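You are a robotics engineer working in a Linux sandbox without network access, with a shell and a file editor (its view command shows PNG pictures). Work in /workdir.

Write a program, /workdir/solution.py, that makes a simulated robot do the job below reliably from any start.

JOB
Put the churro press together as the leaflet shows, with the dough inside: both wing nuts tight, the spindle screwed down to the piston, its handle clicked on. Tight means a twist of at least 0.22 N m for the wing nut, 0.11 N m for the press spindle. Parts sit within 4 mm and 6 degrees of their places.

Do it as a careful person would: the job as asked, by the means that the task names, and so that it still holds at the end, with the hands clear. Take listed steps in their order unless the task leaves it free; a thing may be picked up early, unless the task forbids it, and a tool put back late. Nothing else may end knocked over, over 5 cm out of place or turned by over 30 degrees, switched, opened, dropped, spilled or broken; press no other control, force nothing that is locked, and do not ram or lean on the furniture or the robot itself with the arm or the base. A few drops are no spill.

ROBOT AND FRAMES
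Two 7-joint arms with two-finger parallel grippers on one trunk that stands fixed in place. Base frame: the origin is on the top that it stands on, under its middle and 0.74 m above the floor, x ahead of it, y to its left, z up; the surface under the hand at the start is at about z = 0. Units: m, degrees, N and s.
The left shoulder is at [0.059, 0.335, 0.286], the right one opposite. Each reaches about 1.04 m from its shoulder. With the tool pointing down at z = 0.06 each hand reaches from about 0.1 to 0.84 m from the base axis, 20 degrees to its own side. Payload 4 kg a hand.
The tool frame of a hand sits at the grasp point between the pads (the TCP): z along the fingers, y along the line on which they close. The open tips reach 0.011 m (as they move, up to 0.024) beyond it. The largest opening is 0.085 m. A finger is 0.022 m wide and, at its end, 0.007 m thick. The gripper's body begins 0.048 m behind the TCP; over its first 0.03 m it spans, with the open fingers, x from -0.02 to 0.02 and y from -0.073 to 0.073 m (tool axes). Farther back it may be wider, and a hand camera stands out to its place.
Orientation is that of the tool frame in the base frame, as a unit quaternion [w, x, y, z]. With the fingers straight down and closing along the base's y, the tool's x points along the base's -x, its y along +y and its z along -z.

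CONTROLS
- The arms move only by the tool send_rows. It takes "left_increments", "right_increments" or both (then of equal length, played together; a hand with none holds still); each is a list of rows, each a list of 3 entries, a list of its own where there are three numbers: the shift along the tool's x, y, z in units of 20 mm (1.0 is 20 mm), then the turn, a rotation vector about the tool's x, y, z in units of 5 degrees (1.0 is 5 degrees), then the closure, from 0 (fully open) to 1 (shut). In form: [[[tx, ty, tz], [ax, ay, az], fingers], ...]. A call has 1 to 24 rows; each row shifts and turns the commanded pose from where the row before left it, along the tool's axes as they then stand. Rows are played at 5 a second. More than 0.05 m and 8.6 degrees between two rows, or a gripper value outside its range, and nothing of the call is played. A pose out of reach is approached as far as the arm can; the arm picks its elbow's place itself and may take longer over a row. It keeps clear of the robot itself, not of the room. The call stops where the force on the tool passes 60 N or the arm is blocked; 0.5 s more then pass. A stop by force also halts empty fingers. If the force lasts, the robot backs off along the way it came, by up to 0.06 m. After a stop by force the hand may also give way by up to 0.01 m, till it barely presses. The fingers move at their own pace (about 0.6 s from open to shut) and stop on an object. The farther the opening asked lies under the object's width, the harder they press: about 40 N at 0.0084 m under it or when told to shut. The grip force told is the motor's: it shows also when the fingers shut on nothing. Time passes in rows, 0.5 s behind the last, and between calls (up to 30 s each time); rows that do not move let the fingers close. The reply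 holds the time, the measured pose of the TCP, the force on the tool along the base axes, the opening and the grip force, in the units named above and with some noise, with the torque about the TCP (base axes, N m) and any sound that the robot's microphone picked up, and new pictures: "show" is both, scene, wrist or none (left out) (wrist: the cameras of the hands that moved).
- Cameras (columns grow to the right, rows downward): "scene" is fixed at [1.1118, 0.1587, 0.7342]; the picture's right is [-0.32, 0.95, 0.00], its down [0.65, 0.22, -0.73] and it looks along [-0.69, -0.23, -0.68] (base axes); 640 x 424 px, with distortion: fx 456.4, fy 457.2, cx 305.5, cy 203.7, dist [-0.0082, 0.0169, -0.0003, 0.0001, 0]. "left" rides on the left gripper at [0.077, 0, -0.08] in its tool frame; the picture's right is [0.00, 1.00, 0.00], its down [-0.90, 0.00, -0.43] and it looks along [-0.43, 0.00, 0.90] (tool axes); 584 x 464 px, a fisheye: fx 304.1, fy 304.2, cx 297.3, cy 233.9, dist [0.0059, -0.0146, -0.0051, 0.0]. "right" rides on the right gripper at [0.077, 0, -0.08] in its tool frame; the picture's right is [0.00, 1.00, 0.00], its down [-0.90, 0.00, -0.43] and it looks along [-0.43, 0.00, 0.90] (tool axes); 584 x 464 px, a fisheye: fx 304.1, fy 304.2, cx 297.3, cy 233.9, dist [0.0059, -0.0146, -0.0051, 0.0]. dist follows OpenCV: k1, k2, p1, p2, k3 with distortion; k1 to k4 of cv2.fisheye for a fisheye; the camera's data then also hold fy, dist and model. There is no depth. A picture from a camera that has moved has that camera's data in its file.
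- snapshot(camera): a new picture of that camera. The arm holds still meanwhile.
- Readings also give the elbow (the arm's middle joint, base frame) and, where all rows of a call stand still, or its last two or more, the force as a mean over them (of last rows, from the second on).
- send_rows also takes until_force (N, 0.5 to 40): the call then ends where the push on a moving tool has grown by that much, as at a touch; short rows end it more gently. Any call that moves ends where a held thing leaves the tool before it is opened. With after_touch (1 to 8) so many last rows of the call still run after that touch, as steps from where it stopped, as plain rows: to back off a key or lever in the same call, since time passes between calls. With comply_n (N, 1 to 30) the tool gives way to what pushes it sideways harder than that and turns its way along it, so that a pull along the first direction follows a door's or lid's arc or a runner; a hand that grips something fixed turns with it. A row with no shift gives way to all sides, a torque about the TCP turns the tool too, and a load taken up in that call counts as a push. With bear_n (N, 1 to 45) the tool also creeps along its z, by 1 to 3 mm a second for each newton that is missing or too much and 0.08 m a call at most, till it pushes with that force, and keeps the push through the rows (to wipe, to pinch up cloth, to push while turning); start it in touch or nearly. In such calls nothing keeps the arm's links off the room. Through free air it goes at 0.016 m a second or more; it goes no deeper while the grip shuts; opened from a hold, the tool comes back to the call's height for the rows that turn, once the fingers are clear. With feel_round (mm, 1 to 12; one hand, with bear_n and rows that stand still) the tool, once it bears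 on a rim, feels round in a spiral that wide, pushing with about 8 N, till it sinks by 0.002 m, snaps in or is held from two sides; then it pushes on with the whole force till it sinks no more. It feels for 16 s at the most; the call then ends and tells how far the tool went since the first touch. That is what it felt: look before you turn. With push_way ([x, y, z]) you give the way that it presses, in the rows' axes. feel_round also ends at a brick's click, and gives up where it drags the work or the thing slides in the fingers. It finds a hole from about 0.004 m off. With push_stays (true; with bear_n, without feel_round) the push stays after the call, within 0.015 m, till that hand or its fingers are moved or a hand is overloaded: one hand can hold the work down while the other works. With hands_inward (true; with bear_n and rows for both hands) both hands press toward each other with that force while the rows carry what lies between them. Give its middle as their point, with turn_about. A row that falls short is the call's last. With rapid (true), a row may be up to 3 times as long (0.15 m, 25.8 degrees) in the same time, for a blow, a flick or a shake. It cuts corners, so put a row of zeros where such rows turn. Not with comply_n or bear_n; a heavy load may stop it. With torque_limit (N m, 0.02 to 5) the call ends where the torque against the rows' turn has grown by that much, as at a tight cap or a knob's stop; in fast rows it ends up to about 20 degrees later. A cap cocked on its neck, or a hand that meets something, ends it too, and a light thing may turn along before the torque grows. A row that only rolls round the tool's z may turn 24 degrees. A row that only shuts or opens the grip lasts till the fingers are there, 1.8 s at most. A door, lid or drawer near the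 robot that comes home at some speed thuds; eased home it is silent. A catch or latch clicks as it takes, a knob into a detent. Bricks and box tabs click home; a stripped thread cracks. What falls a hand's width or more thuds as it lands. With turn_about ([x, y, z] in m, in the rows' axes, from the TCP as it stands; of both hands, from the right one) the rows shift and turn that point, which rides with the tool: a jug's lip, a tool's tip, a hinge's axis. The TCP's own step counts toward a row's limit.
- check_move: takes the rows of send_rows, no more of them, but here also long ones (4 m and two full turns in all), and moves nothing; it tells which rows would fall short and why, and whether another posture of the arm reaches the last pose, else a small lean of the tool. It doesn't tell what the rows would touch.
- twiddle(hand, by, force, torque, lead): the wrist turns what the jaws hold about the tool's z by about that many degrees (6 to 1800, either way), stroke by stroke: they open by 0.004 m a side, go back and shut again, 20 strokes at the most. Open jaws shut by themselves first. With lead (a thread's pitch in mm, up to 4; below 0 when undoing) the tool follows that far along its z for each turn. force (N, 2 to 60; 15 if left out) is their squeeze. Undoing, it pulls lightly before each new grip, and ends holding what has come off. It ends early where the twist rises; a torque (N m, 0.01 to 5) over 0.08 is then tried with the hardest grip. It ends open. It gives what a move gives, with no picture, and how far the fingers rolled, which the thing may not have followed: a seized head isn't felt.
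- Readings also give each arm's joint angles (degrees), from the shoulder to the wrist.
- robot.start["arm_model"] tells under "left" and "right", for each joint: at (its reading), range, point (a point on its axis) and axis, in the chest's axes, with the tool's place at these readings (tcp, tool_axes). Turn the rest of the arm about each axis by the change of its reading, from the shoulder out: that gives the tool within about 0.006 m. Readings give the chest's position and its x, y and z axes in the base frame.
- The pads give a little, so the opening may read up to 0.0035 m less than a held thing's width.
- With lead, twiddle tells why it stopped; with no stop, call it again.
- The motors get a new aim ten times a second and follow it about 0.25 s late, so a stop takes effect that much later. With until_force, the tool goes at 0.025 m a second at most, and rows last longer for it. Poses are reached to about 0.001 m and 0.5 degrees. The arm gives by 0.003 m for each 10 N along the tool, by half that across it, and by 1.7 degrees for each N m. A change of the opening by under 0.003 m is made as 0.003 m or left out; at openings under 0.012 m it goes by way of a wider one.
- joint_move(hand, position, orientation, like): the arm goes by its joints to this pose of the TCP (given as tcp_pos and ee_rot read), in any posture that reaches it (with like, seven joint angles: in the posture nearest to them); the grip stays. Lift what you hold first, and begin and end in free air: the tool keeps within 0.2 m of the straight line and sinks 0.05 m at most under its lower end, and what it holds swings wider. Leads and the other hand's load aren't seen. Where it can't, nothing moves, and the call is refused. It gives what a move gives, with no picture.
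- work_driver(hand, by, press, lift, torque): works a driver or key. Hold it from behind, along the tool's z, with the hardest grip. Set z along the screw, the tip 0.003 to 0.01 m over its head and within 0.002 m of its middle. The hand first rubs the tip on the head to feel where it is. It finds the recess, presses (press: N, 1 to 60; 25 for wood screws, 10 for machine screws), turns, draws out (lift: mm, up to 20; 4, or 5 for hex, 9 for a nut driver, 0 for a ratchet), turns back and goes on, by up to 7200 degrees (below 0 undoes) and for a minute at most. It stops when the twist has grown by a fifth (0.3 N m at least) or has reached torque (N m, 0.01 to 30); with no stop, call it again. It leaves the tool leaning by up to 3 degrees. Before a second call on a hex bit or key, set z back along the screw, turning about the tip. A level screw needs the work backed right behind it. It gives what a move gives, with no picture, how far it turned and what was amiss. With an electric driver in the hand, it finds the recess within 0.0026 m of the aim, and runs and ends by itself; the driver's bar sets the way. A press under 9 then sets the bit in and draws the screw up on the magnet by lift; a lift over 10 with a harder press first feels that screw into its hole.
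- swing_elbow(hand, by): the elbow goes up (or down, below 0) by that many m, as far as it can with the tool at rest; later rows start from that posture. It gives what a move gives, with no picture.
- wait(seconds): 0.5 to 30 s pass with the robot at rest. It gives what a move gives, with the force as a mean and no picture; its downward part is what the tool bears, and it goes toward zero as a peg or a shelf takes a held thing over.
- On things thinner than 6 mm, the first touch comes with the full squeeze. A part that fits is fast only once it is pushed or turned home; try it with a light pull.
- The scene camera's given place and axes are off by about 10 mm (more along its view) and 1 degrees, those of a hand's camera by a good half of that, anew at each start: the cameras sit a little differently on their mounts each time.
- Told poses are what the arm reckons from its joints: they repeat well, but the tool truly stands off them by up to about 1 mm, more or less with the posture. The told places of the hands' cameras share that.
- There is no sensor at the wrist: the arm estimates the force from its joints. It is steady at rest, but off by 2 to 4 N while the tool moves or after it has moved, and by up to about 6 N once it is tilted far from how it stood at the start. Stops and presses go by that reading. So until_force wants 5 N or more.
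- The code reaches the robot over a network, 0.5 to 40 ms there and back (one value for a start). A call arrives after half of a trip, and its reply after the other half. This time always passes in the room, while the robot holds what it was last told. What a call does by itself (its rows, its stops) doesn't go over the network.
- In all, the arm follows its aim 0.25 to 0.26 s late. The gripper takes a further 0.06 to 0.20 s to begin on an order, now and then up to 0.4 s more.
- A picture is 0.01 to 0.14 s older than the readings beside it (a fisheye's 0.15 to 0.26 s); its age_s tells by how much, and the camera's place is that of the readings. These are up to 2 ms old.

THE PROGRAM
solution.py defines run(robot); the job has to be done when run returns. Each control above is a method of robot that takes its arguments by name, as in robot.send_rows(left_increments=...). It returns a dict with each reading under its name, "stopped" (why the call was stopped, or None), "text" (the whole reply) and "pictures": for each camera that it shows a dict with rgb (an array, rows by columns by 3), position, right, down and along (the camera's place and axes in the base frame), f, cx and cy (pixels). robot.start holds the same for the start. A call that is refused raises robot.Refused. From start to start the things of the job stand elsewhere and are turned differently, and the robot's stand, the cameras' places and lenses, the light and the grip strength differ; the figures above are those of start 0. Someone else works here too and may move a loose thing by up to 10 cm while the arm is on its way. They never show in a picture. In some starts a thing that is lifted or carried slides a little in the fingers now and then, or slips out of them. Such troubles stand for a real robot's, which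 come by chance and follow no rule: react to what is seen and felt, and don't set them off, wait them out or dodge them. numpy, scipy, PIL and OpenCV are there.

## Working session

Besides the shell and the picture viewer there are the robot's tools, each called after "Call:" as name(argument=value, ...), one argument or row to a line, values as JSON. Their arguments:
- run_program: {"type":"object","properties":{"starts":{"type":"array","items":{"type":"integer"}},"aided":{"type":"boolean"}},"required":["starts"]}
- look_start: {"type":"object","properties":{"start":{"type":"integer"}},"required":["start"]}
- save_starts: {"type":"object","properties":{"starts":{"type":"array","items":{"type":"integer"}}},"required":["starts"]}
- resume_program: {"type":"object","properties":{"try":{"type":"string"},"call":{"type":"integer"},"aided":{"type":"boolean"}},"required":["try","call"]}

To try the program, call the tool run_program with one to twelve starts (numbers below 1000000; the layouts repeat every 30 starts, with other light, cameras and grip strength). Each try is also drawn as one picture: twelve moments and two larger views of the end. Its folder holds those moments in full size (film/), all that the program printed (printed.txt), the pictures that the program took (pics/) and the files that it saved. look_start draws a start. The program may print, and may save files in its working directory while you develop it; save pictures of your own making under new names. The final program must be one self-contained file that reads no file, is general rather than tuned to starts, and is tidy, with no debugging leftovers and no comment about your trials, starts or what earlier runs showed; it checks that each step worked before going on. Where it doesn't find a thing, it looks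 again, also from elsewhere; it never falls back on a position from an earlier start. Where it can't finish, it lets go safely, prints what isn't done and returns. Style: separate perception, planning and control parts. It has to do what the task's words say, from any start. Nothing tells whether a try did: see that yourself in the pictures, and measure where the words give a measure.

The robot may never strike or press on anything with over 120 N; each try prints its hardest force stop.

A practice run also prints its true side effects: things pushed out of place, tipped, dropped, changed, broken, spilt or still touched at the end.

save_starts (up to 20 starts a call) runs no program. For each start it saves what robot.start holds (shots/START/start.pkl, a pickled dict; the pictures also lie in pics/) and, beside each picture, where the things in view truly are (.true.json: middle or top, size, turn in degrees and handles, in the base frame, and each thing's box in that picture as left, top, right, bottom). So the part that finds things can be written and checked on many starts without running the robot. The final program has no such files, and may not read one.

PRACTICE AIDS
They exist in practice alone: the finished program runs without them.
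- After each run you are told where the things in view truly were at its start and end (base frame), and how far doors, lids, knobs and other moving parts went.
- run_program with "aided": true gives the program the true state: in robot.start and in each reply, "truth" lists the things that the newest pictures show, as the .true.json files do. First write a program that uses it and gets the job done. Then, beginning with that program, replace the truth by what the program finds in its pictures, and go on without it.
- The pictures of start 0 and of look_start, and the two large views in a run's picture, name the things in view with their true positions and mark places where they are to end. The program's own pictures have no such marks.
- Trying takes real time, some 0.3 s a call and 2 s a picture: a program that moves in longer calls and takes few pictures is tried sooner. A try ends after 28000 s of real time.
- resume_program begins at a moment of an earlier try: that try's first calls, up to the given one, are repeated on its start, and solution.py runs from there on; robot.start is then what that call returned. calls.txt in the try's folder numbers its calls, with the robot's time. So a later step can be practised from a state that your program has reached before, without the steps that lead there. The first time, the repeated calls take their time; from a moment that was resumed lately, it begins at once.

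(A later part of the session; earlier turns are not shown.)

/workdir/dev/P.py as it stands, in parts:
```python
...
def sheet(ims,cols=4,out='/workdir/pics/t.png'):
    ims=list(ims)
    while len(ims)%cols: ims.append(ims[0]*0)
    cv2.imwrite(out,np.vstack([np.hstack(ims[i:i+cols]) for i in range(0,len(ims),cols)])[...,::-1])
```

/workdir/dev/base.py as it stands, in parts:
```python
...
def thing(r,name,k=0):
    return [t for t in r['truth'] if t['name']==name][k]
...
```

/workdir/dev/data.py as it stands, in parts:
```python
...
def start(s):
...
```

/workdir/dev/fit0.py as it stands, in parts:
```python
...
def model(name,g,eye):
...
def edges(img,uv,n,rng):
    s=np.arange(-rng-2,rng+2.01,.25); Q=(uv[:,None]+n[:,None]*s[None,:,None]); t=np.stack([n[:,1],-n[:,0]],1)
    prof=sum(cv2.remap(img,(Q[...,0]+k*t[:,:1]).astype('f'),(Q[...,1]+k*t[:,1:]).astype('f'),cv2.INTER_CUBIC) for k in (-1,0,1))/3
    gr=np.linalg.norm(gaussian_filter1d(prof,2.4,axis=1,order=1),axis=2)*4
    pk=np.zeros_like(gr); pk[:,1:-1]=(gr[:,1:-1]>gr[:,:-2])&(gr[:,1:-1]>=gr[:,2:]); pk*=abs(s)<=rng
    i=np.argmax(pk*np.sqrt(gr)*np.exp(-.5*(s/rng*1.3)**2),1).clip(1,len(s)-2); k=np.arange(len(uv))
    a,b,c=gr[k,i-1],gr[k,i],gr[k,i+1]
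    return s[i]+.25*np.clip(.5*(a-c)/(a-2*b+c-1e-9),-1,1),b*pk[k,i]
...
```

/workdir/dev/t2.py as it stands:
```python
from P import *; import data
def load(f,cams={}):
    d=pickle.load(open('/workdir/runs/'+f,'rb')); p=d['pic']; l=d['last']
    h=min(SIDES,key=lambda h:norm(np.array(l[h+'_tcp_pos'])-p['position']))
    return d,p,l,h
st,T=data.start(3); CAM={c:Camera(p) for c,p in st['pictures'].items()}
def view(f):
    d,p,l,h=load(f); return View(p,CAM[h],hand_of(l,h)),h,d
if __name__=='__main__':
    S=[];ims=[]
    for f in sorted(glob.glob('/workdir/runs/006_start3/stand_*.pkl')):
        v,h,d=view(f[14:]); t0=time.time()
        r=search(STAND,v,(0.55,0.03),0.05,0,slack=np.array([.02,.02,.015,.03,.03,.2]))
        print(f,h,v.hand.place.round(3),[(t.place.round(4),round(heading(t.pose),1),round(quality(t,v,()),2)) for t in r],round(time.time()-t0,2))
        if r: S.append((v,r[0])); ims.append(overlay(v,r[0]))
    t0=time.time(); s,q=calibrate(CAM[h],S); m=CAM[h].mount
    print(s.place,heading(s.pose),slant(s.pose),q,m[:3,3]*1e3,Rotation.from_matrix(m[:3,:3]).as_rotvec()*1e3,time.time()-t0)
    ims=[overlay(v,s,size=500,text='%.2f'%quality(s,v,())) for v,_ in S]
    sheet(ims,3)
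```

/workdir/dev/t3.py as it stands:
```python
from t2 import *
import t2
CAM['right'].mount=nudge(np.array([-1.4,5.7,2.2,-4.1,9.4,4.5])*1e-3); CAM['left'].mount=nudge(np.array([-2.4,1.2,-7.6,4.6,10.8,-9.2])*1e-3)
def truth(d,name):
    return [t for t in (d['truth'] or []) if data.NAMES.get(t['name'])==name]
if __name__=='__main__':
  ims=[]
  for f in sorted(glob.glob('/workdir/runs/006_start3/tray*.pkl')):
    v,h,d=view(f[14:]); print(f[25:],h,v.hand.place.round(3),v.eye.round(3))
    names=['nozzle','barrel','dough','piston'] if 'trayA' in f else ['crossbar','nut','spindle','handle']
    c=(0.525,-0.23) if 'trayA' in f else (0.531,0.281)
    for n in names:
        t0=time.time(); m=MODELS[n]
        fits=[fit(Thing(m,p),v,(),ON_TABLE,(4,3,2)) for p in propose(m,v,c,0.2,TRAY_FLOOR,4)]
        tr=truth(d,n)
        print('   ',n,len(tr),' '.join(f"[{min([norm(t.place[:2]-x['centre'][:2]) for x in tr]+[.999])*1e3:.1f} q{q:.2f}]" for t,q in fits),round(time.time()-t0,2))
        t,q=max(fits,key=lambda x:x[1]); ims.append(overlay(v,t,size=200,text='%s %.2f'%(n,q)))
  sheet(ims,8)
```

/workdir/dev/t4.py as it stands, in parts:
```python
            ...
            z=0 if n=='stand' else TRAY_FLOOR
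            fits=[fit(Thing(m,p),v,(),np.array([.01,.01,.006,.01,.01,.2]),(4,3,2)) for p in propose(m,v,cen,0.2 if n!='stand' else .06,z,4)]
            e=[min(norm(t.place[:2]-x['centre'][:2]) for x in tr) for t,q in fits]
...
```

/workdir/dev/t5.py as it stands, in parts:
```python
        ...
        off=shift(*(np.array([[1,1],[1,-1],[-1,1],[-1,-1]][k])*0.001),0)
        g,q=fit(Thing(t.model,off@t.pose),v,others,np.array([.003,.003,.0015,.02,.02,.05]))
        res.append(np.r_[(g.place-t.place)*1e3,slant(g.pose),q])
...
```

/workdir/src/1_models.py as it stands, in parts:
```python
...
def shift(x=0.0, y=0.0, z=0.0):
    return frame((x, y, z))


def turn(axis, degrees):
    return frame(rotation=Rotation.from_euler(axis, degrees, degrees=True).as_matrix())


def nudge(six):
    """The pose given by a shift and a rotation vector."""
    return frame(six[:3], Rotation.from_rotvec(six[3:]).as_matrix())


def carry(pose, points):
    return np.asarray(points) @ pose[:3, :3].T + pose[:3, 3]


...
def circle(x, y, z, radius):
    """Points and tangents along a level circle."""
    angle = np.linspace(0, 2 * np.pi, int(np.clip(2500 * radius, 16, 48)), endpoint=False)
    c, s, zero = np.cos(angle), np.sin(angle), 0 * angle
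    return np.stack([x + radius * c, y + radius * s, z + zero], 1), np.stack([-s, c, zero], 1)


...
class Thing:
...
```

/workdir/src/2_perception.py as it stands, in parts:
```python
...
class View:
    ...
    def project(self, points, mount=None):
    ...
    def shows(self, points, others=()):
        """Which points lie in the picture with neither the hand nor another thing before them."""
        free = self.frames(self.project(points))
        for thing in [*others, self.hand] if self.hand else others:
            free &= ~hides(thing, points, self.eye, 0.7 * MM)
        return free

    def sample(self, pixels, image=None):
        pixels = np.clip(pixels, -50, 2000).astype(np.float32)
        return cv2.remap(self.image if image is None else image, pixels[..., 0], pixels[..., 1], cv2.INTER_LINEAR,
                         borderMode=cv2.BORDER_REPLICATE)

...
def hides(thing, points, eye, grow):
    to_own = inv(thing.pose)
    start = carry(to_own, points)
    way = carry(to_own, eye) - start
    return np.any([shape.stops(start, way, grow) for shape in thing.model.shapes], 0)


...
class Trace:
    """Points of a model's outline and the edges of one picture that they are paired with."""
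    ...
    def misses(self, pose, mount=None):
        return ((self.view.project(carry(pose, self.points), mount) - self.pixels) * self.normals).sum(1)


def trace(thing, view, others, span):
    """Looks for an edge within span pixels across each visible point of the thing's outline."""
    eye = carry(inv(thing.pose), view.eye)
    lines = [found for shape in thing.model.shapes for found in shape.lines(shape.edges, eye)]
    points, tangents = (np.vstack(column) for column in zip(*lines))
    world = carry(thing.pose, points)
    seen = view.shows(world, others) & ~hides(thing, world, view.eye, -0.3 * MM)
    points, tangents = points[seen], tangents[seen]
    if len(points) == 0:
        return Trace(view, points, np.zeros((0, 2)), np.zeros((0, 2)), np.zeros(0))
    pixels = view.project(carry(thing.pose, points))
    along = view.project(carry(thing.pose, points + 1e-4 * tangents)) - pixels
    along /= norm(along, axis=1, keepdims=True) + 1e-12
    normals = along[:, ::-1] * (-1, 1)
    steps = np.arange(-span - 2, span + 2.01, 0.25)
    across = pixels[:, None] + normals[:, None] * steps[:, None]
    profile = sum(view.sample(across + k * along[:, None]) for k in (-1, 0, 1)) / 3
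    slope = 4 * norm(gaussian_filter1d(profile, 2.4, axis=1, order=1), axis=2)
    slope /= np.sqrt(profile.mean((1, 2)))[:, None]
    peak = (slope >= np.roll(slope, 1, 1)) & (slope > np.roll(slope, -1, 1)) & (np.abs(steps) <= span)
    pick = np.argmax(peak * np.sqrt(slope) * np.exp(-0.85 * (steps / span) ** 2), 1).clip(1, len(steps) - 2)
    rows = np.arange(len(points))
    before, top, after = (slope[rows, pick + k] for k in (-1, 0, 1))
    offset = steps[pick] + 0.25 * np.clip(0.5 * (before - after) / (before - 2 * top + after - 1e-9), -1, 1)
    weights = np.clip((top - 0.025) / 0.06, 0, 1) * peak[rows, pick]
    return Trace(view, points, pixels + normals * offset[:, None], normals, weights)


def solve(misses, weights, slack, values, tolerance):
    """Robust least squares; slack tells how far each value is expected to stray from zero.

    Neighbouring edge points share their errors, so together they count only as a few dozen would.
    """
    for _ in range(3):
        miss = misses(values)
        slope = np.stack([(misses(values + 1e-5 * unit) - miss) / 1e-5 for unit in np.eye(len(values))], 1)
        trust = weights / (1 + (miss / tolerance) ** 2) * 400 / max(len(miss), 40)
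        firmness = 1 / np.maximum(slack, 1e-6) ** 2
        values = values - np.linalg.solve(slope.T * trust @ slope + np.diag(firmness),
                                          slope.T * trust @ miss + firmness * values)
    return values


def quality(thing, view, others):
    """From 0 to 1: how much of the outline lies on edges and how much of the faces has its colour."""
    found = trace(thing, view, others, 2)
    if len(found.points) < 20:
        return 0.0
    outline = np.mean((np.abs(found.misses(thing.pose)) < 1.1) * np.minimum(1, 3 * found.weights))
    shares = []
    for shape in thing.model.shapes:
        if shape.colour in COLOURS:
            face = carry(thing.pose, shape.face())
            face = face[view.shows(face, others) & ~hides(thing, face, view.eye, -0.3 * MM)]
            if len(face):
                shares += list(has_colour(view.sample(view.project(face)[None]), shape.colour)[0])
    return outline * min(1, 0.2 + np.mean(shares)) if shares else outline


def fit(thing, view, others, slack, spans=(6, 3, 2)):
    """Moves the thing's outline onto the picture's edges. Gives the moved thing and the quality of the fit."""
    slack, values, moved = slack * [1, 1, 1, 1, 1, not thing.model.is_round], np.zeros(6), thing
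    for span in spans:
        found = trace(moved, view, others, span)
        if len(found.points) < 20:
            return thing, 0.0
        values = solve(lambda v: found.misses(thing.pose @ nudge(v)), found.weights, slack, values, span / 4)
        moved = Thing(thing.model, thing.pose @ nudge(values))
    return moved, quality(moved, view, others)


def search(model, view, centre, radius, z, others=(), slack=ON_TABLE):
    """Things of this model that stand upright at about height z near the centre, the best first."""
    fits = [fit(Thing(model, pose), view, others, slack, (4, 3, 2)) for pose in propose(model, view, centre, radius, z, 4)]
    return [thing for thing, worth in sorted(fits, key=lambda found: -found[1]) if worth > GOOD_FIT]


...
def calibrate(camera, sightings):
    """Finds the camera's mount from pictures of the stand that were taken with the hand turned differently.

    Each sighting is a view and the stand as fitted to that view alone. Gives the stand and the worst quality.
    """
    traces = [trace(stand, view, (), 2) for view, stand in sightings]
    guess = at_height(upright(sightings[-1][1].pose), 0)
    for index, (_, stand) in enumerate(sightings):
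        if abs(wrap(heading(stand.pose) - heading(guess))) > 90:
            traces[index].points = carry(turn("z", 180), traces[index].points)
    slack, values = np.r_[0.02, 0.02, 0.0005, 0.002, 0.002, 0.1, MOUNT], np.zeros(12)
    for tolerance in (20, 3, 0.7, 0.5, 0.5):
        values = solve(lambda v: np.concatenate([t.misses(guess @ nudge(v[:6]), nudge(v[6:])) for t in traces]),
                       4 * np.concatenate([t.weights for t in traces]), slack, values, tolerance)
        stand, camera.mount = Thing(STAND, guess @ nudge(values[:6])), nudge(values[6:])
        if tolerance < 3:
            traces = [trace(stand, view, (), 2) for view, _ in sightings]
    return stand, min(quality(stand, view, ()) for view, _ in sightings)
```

View /workdir/pics/t.png

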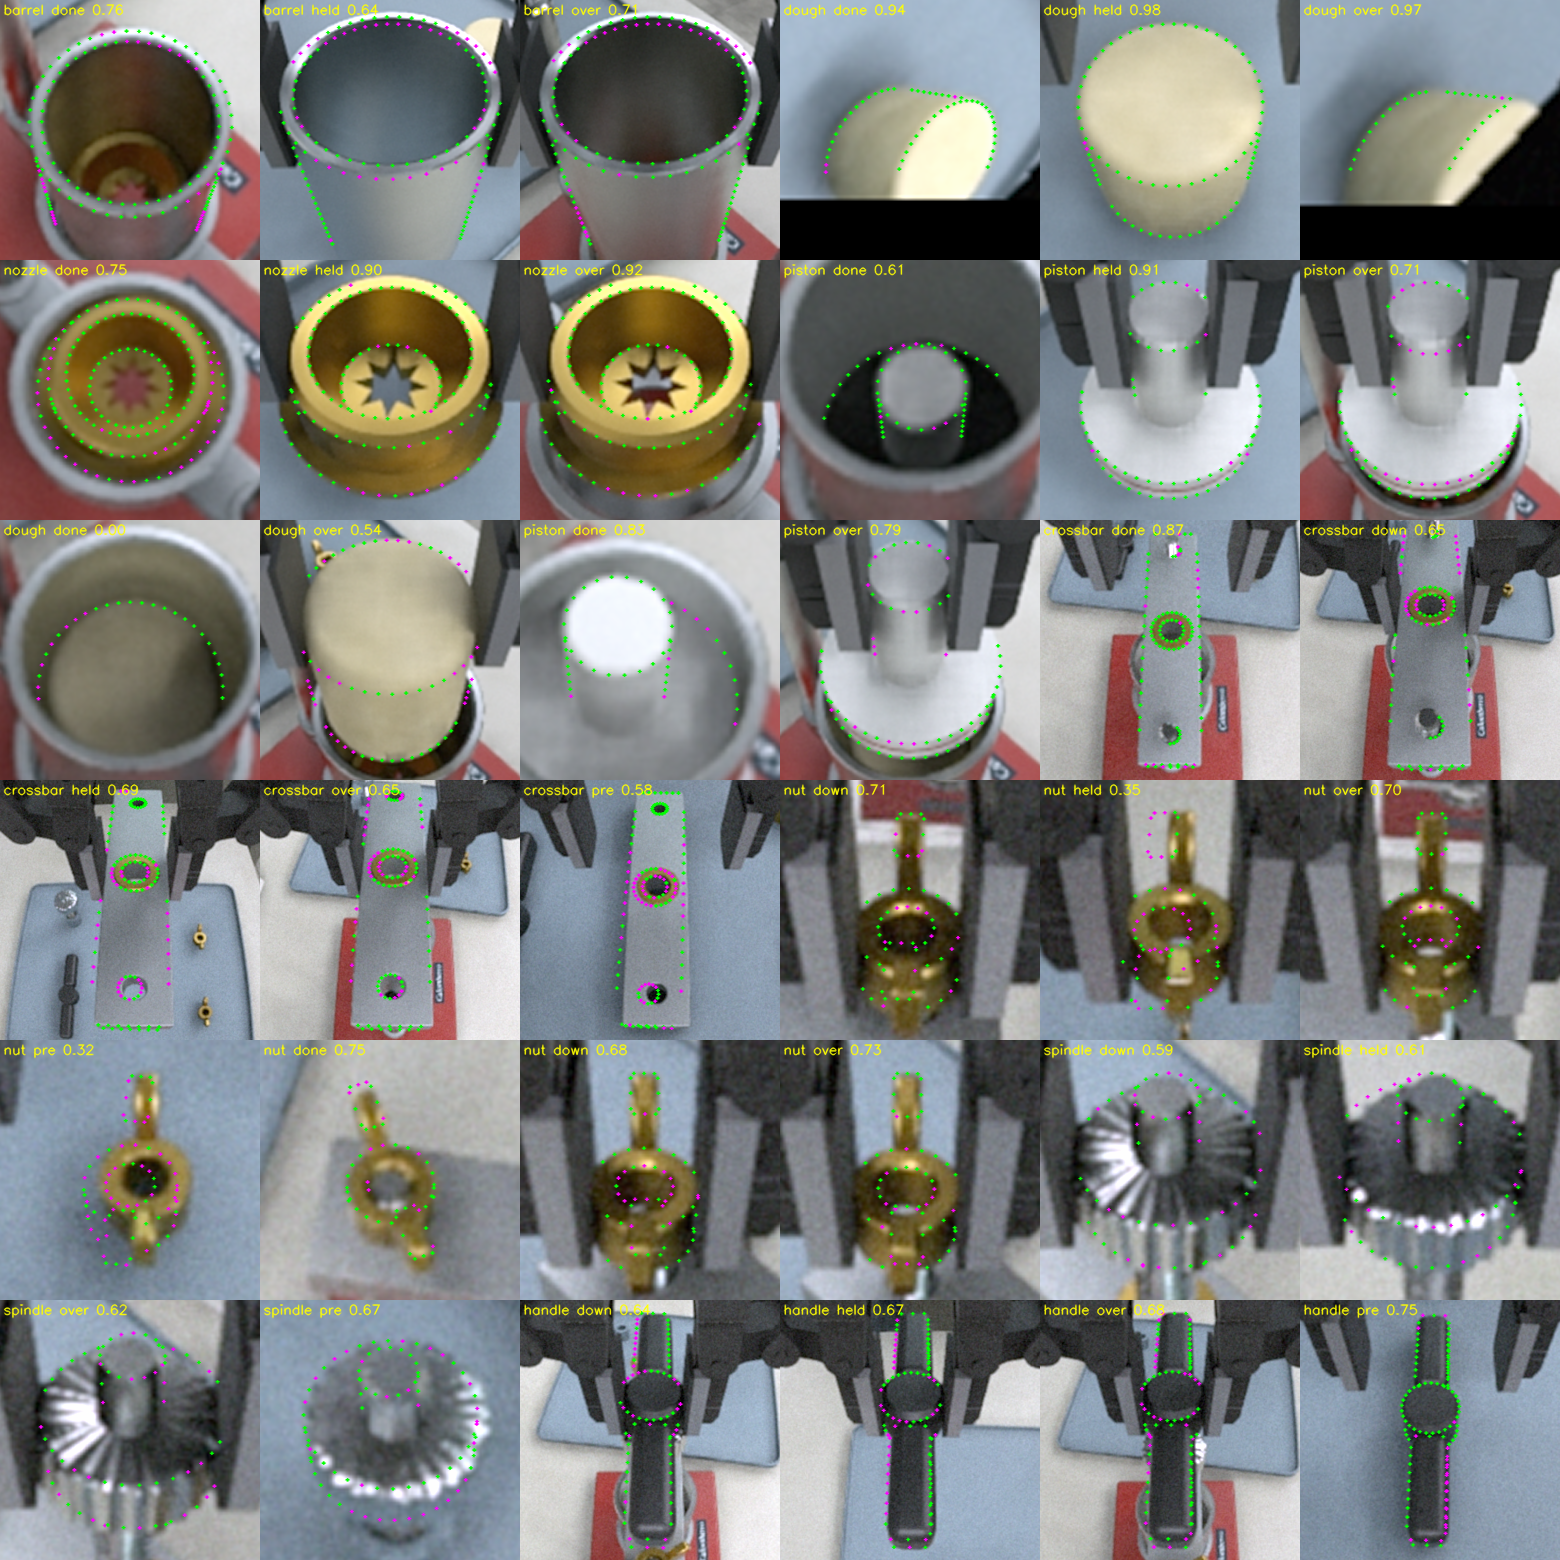

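```bash
cd /workdir; python - <<'E'
s=open('src/2_perception.py').read()
a=s.index('def trace(thing'); b=s.index('def solve(')
s=s[:a]+'''def outline(thing, view, others):
    """The points of the thing's outline that the view shows, in its own frame, their pixels and normals there."""
    eye = carry(inv(thing.pose), view.eye)
    lines = [found for shape in thing.model.shapes for found in shape.lines(shape.edges, eye)]
    points, tangents = (np.vstack(column) for column in zip(*lines))
    world = carry(thing.pose, points)
    seen = view.shows(world, others) & ~hides(thing, world, view.eye, -0.3 * MM)
    pixels = view.project(world[seen])
    along = view.project(carry(thing.pose, points + 1e-4 * tangents)[seen]) - pixels
    return points[seen], pixels, along[:, ::-1] * (-1, 1) / (norm(along, axis=1, keepdims=True) + 1e-12)


def edge_peaks(view, pixels, normals, span):
    """Steps across an outline and, for each of its points, how sure it is that an edge lies at each step."""
    steps = np.arange(-span - 2, span + 2.01, 0.25)
    across, along = pixels[:, None] + normals[:, None] * steps[:, None], normals[:, None, ::-1] * (1, -1)
    profile = sum(view.sample(across + k * along) for k in (-1, 0, 1)) / 3
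    slope = 4 * norm(gaussian_filter1d(profile, 2.8, axis=1, order=1), axis=2)
    slope /= np.sqrt(gaussian_filter1d(profile.mean(2), 8, axis=1))
    peak = (slope >= np.roll(slope, 1, 1)) & (slope > np.roll(slope, -1, 1)) & (np.abs(steps) <= span)
    excess = np.maximum(slope - 0.02, 0)
    return steps, peak * excess / (excess + 0.04)


def trace(thing, view, others, span=2):
    """Pairs each visible point of the thing's outline with an edge within span pixels."""
    points, pixels, normals = outline(thing, view, others)
    if len(points) == 0:
        return Trace(view, points, pixels, normals, np.zeros(0))
    steps, peaks = edge_peaks(view, pixels, normals, span)
    pick = np.argmax(peaks * np.exp(-0.85 * (steps / span) ** 2), 1)
    return Trace(view, points, pixels + normals * steps[pick, None], normals, peaks[np.arange(len(points)), pick])


def sweep(thing, view, others, slack):
    """Tries all shifts and headings within the slack and gives the one that puts most of the outline on edges."""
    points, pixels, normals = outline(thing, view, others)
    if len(points) == 0:
        return np.zeros(6)
    found = Trace(view, points, pixels, normals, None)
    rates = np.stack([found.misses(thing.pose @ nudge(1e-5 * unit)) / 1e-5 for unit in np.eye(6)])
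    travel = np.sqrt((rates ** 2).mean(1)) * slack
    span = min(np.ceil(np.abs(rates.T * slack).sum(1).max()), 40)
    steps, peaks = edge_peaks(view, pixels, normals, span)
    best, rows = np.zeros(6), np.arange(len(points))
    counts = np.clip(np.rint(travel / 0.8), 0, (9, 9, 3, 0, 0, 3)).astype(int)
    reach = slack * (counts > 0)
    for _ in range(2):
        pace = reach / np.maximum(counts, 1)
        blur = max(0.7, 0.5 * (pace * travel / np.maximum(slack, 1e-9)).max())
        merit = gaussian_filter1d(peaks, 4 * blur, axis=1) * 10 * blur
        tries = np.stack(np.meshgrid(*(np.arange(-n, n + 1) for n in counts)), -1).reshape(-1, 6) * pace + best
        index = np.clip(np.rint((tries @ rates - steps[0]) * 4), 0, len(steps) - 1).astype(int)
        score = np.minimum(merit, 1)[rows, index].mean(1) - 0.03 * ((tries / np.maximum(slack, 1e-9)) ** 2).sum(1)
        best, reach, counts = tries[np.argmax(score)], pace * 1.5, np.minimum(counts, 3)
    return best


'''+s[b:]
a=s.index('def fit(thing'); b=s.index('def search(')
s=s[:a]+'''def fit(thing, view, others, slack):
    """Moves the thing's outline onto the picture's edges. Gives the moved thing and the quality of the fit."""
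    slack = slack * [1, 1, 1, 1, 1, not thing.model.is_round]
    values = sweep(thing, view, others, slack)
    for _ in range(2):
        found = trace(Thing(thing.model, thing.pose @ nudge(values)), view, others)
        if len(found.points) < 20:
            return thing, 0.0
        values = solve(lambda v: found.misses(thing.pose @ nudge(v)), found.weights, slack / 2, values, 0.6)
    moved = Thing(thing.model, thing.pose @ nudge(values))
    return moved, quality(moved, view, others)


'''+s[b:]
s=s.replace("others, slack, (4, 3, 2)) for","others, slack) for").replace("trace(thing, view, others, 2)","trace(thing, view, others)").replace("trace(stand, view, (), 2)","trace(stand, view, ())")
s=s.replace("outline = np.mean((np.abs(found.misses(thing.pose)) < 1.1) * np.minimum(1, 3 * found.weights))","on_edges = np.mean((np.abs(found.misses(thing.pose)) < 1.1) * np.minimum(1, 3 * found.weights))").replace("return outline * min(1, 0.2 + np.mean(shares)) if shares else outline","return on_edges * min(1, 0.2 + np.mean(shares)) if shares else on_edges")
open('src/2_perception.py','w').write(s)
E
cd dev; sed -i 's/,(4,3,2))/)/' t3.py t4.py; sed -i 's/np.array(\[.003,.003,.0015,.02,.02,.05\])/np.array([.004,.004,.0015,.02,.02,.08])/' t5.py; time python t5.py
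```

```text
008 barrel done [ 1.26 -1.03  0.56  0.23  0.87] sd [0.06 0.2  0.06] 132
008 barrel held [0.86 0.1  0.66 0.31 0.65] sd [0.19 0.84 0.51] 125
008 barrel over [ 0.18 -1.49  0.17  0.91  0.72] sd [0.21 0.11 0.06] 125
008 dough done [-0.32 -1.33 -0.6   0.39  0.94] sd [0.04 0.13 0.12] 51
008 dough held [ 0.66  0.57 -1.01  0.82  0.98] sd [0.   0.01 0.01] 82
008 dough over [ 0.72 -0.87  0.02  0.25  0.97] sd [0.07 0.09 0.11] 31
008 nozzle done [ 0.6  -0.45 -0.01  0.11  0.79] sd [0.02 0.02 0.04] 168
008 nozzle held [0.65 0.45 0.14 0.46 0.9 ] sd [0.01 0.01 0.01] 125
008 nozzle over [ 1.19  0.66 -0.77  0.52  0.91] sd [0.01 0.01 0.01] 124
008 piston done [-0.31 -1.31  0.62  0.93  0.68] sd [0.24 0.08 0.04] 58
008 piston held [0.24 0.4  0.7  0.16 0.93] sd [0.01 0.   0.06] 68
008 piston over [0.42 0.18 0.86 0.31 0.84] sd [0.04 0.04 0.25] 68
010 dough done [ 0.05 -0.81  0.15  0.11  0.45] sd [1.19 1.16 0.18] 21
010 dough over [-1.14  0.98 -0.18  0.23  0.67] sd [0.05 0.03 0.1 ] 61
010 piston done [-1.05  0.8   0.48  0.47  0.93] sd [0.07 0.12 0.07] 47
010 piston over [0.29 0.27 0.84 0.64 0.82] sd [0.   0.01 0.02] 67
011 crossbar done [ 1.46 -0.93 -0.13  0.28  0.91] sd [0.01 0.02 0.02] 112
011 crossbar down [ 1.15 -0.66  0.19  0.34  0.89] sd [0.04 0.02 0.04] 100
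011 crossbar held [ 1.6  -0.76  0.48  0.45  0.91] sd [0.   0.01 0.01] 119
011 crossbar over [ 1.62 -0.42  0.34  0.7   0.93] sd [0.01 0.01 0.01] 118
011 crossbar pre [ 2.37 -0.05  0.28  0.2   0.99] sd [0.   0.04 0.07] 132
011 nut down [ 1.22 -0.1  -0.    0.49  0.75] sd [0.19 0.01 0.21] 59
011 nut held [ 1.56  0.71 -1.12  0.45  0.73] sd [0.05 0.1  0.12] 63
011 nut over [ 1.16 -0.61 -0.48  0.92  0.86] sd [0.06 0.02 0.08] 60
011 nut pre [ 1.96  0.62 -0.22  0.15  0.81] sd [0.01 0.04 0.15] 75
015 nut done [ 0.5  -1.1  -0.75  0.63  0.7 ] sd [0.77 0.4  0.41] 52
015 nut down [ 0.87 -0.84 -1.16  0.38  0.85] sd [0.03 0.08 0.08] 65
015 nut over [ 0.45 -1.08 -0.88  0.89  0.86] sd [0.1  0.3  0.29] 61
015 spindle down [-0.4  -1.2  -0.78  0.64  0.79] sd [0.09 0.05 0.06] 68
015 spindle held [ 0.14  0.84 -0.31  0.46  0.83] sd [0.08 0.02 0.04] 69
015 spindle over [ 0.25 -1.8  -0.87  0.8   0.75] sd [0.03 0.09 0.06] 70
015 spindle pre [ 1.25 -0.27  0.33  0.28  0.79] sd [0.11 0.11 0.08] 82
017 handle down [ 1.3  -0.77  0.59  0.48  0.9 ] sd [0.26 0.51 0.51] 79
017 handle held [ 1.25 -1.56  0.74  0.43  0.84] sd [0.01 0.35 0.4 ] 81
017 handle over [ 1.18 -0.81  0.38  0.52  0.91] sd [0.06 0.24 0.23] 81
017 handle pre [ 1.28 -0.53  1.05  0.49  0.92] sd [0.2  0.2  0.26] 92
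017 handle pushed [ 1.31 -1.83  0.73  0.83  0.85] sd [0.04 0.21 0.22] 82
real	0m3.789s
user	0m6.256s
sys	0m0.092s
```

View /workdir/pics/t.png

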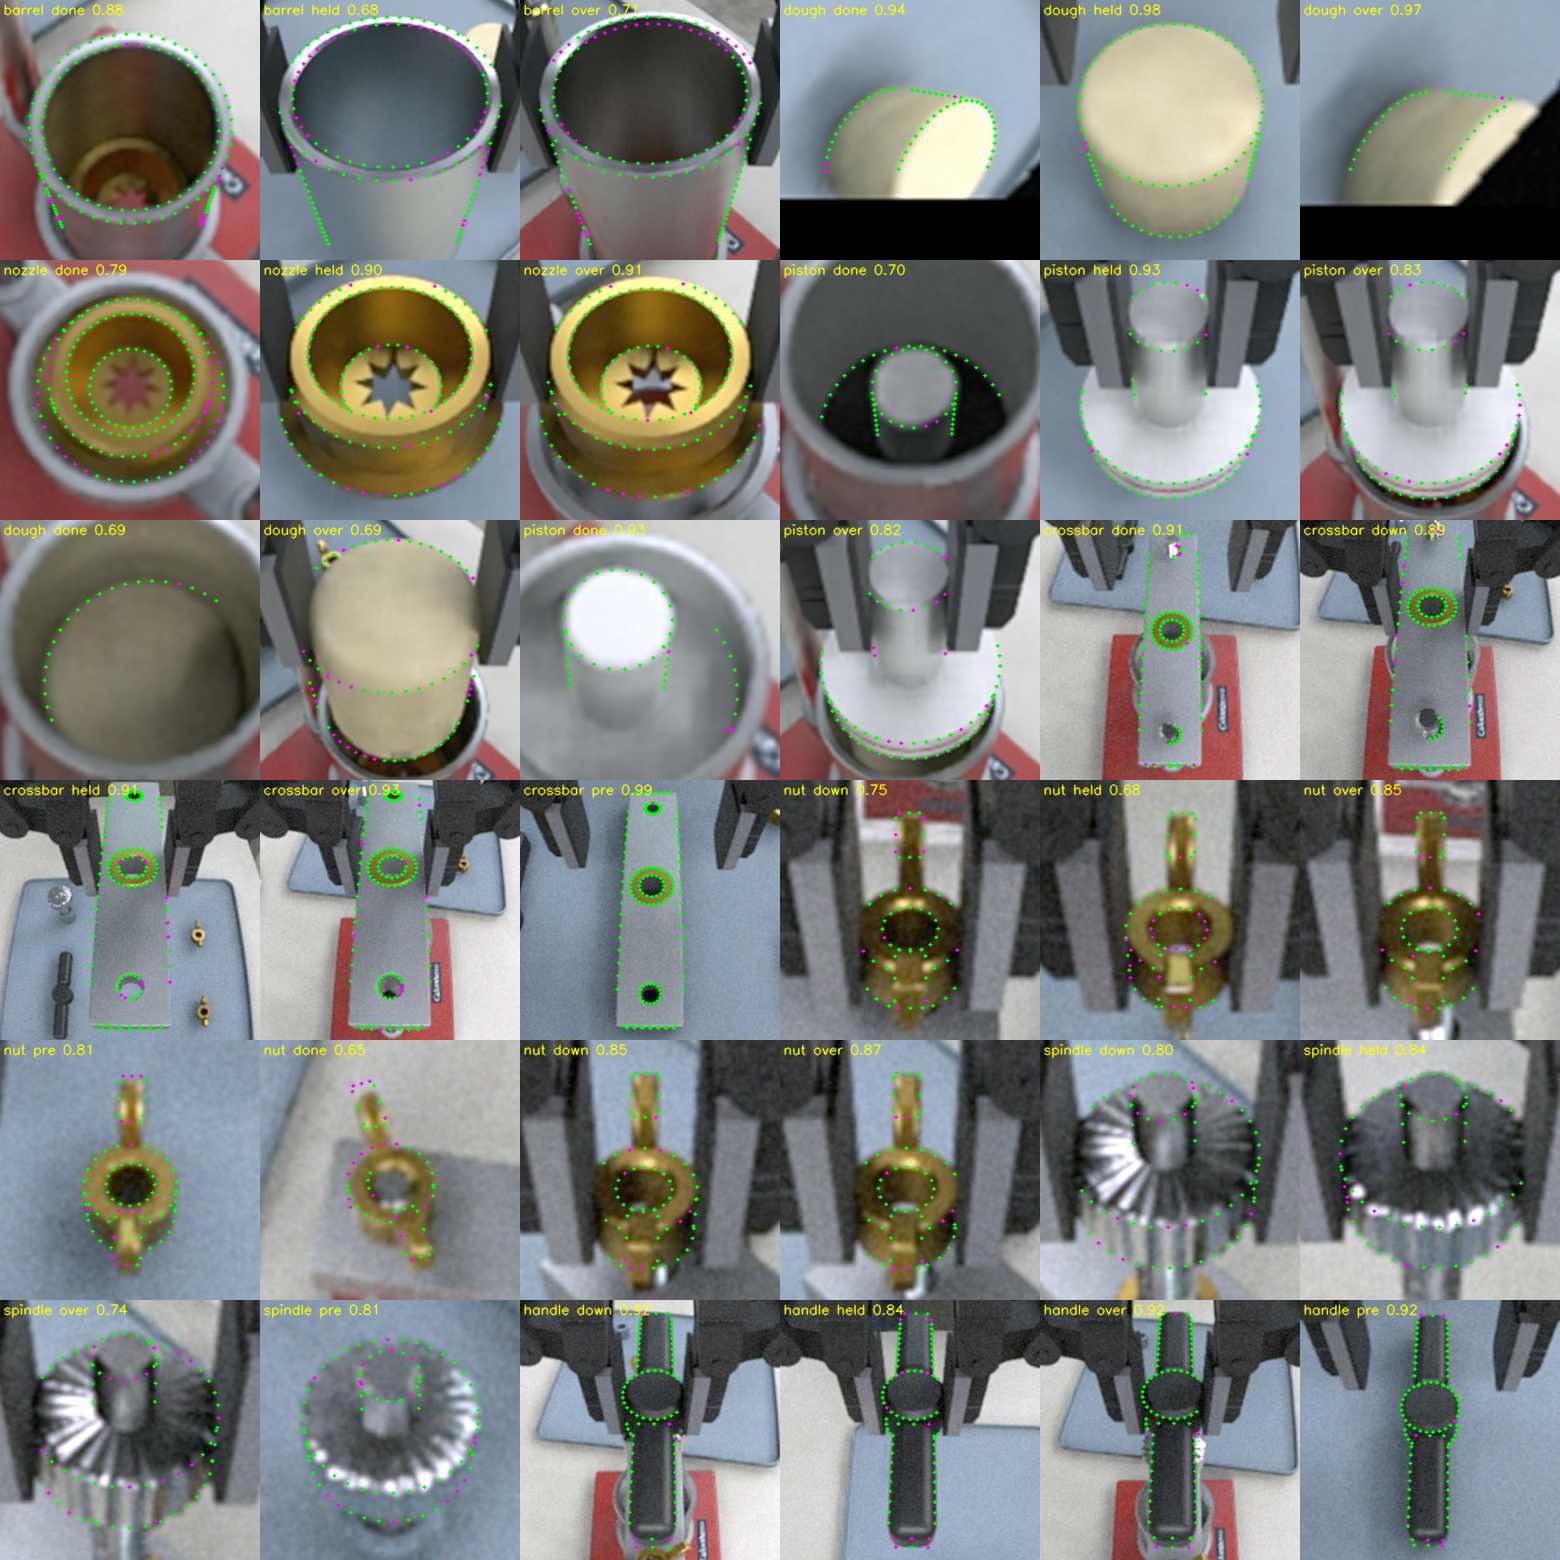

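```bash
cd /workdir/dev; cat > t6.py <<'E'
from P import *; import data
import matplotlib; matplotlib.use('Agg'); import matplotlib.pyplot as plt
fig,ax=plt.subplots(5,6,figsize=(18,15))
for s in range(30):
    d,T=data.start(s); a=ax.flat[s]; a.set_title(str(s)); a.set_xlim(0.65,-0.65); a.set_ylim(-0.15,0.9); a.set_aspect(1)
    L=[t for t in T if t['name']=='leaflet']
    for t in T:
        P=shift(*t['centre'])@turn('z',t['yaw']); c=carry(P,np.array([[1,1,0],[1,-1,0],[-1,-1,0],[-1,1,0],[1,1,0]])*np.array(t['size'])/2)
        a.plot(c[:,1],c[:,0],{'leaflet':'m','stand':'r','tray':'c'}.get(t['name'],'k'),lw=1)
        if t['name']=='leaflet': a.plot(c[1:3,1],c[1:3,0],'m',lw=3)
    a.plot([.335,-.335,0],[.06,.06,0],'bo')
    if L:
        l=L[0]; P=inv(shift(*l['centre'])@turn('z',l['yaw'])); o=[]
        for t in T:
            if t['name'] not in('leaflet','tray'):
                p=carry(P,np.array(t['centre'])); o.append((round(norm(np.maximum(abs(p[:2])-np.array(l['size'][:2])/2,0))*1e3),t['name'],(p[:2]*1e3).round().tolist()))
        print(s,l['centre'][:2],l['yaw'],sorted(o)[:2])
plt.tight_layout(); plt.savefig('/workdir/pics/t.png',dpi=80)
E
python t6.py
```

```text
Traceback (most recent call last):
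  File "/workdir/dev/t6.py", line 2, in <module>
    import matplotlib; matplotlib.use('Agg'); import matplotlib.pyplot as plt
    ^^^^^^^^^^^^^^^^^
ModuleNotFoundError: No module named 'matplotlib'
```

```bash
cd /workdir/dev; cat > t6.py <<'E'
from P import *; import data
ims=[]
for s in range(30):
    d,T=data.start(s); im=np.full((260,300,3),255,'u1'); px=lambda c:np.stack([150-c[...,1]*240,225-c[...,0]*240],-1).round().astype('i4')
    cv2.putText(im,str(s),(3,14),0,.5,(0,0,0))
    L=[t for t in T if t['name']=='leaflet']
    for t in T:
        P=shift(*t['centre'])@turn('z',t['yaw']); c=carry(P,np.array([[1,1,0],[1,-1,0],[-1,-1,0],[-1,1,0],[1,1,0]])*np.array(t['size'])/2)
        cv2.polylines(im,[px(c)],0,{'leaflet':(255,0,255),'stand':(255,0,0),'tray':(0,160,200)}.get(t['name'],(0,0,0)),1)
    for p in px(np.array([[.06,.335],[.06,-.335],[0,0]])): cv2.circle(im,tuple(int(x) for x in p),5,(0,0,255),-1)
    ims.append(im)
    if L:
        l=L[0]; P=inv(shift(*l['centre'])@turn('z',l['yaw'])); o=[]
        for t in T:
            if t['name'] not in('leaflet','tray'):
                p=carry(P,np.array(t['centre'])); o.append((round(norm(np.maximum(abs(p[:2])-np.array(l['size'][:2])/2,0))*1e3),t['name'],(p[:2]*1e3).round().tolist()))
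        print(s,l['centre'][:2],l['yaw'],sorted(o)[:2])
sheet(ims,6)
E
python t6.py
```

```text
0 [0.238, 0.209] 46.0 [(130, 'piston', [-190.0, -227.0]), (138, 'handle', [220.0, -234.0])]
1 [0.291, 0.269] 41.0 [(126, 'handle', [167.0, -222.0]), (137, 'spindle', [277.0, -217.0])]
2 [0.223, 0.207] 40.0 [(115, 'handle', [244.0, -206.0]), (157, 'piston', [-152.0, -253.0])]
3 [0.226, -0.044] 90.0 [(128, 'piston', [-126.0, -224.0]), (131, 'barrel', [-241.0, -224.0])]
4 [0.226, 0.211] 46.0 [(140, 'piston', [-183.0, -237.0]), (148, 'handle', [233.0, -243.0])]
5 [0.254, 0.25] 51.0 [(132, 'piston', [-251.0, -222.0]), (160, 'handle', [178.0, -256.0])]
6 [0.277, 0.261] 46.0 [(145, 'handle', [156.0, -242.0]), (145, 'piston', [-254.0, -235.0])]
7 [0.231, 0.224] 40.0 [(120, 'handle', [244.0, -212.0]), (165, 'piston', [-170.0, -261.0])]
8 [0.278, -0.256] 138.0 [(127, 'barrel', [-219.0, -223.0]), (132, 'piston', [-105.0, -229.0])]
9 [0.243, 0.231] 48.0 [(134, 'piston', [-217.0, -231.0]), (162, 'handle', [217.0, -258.0])]
10 [0.298, 0.294] 47.0 [(165, 'piston', [-297.0, -237.0]), (177, 'handle', [135.0, -274.0])]
11 [0.227, 0.208] 46.0 [(137, 'piston', [-182.0, -234.0]), (146, 'handle', [228.0, -241.0])]
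12 [0.215, 0.204] 49.0 [(134, 'piston', [-183.0, -230.0]), (153, 'barrel', [-298.0, -222.0])]
13 [0.212, 0.201] 41.0 [(157, 'piston', [-145.0, -253.0]), (165, 'handle', [279.0, -246.0])]
14 [0.231, 0.208] 43.0 [(144, 'piston', [-172.0, -240.0]), (145, 'handle', [231.0, -240.0])]
15 [0.217, -0.038] 92.0 [(132, 'piston', [-140.0, -228.0]), (135, 'barrel', [-255.0, -224.0])]
16 [0.289, 0.285] 42.0 [(173, 'piston', [-262.0, -262.0]), (177, 'handle', [159.0, -273.0])]
17 [0.249, 0.221] 44.0 [(130, 'handle', [212.0, -227.0]), (138, 'piston', [-198.0, -234.0])]
18 [0.285, -0.257] 138.0 [(122, 'barrel', [-213.0, -219.0]), (128, 'piston', [-99.0, -225.0])]
19 [0.214, 0.21] 42.0 [(160, 'piston', [-157.0, -256.0]), (171, 'handle', [270.0, -256.0])]
20 [0.205, -0.036] 86.0 [(163, 'handle', [195.0, -259.0]), (164, 'piston', [-216.0, -261.0])]
21 [0.239, 0.218] 46.0 [(136, 'piston', [-197.0, -232.0]), (138, 'handle', [215.0, -234.0])]
22 [0.221, 0.216] 52.0 [(129, 'piston', [-257.0, -216.0]), (158, 'handle', [163.0, -254.0])]
23 [0.2, 0.188] 46.0 [(143, 'piston', [-148.0, -239.0]), (150, 'barrel', [-264.0, -237.0])]
24 [0.253, 0.22] 46.0 [(127, 'piston', [-208.0, -223.0]), (146, 'handle', [220.0, -242.0])]
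25 [0.28, 0.269] 40.0 [(133, 'handle', [177.0, -229.0]), (144, 'spindle', [286.0, -219.0])]
26 [0.224, 0.19] 45.0 [(129, 'handle', [197.0, -226.0]), (129, 'piston', [-213.0, -226.0])]
27 [0.232, 0.226] 40.0 [(166, 'piston', [-172.0, -262.0]), (167, 'handle', [234.0, -262.0])]
28 [0.23, 0.224] 52.0 [(125, 'piston', [-219.0, -221.0]), (165, 'barrel', [-334.0, -206.0])]
29 [0.205, -0.05] 83.0 [(161, 'piston', [-89.0, -258.0]), (175, 'barrel', [-203.0, -272.0])]
```

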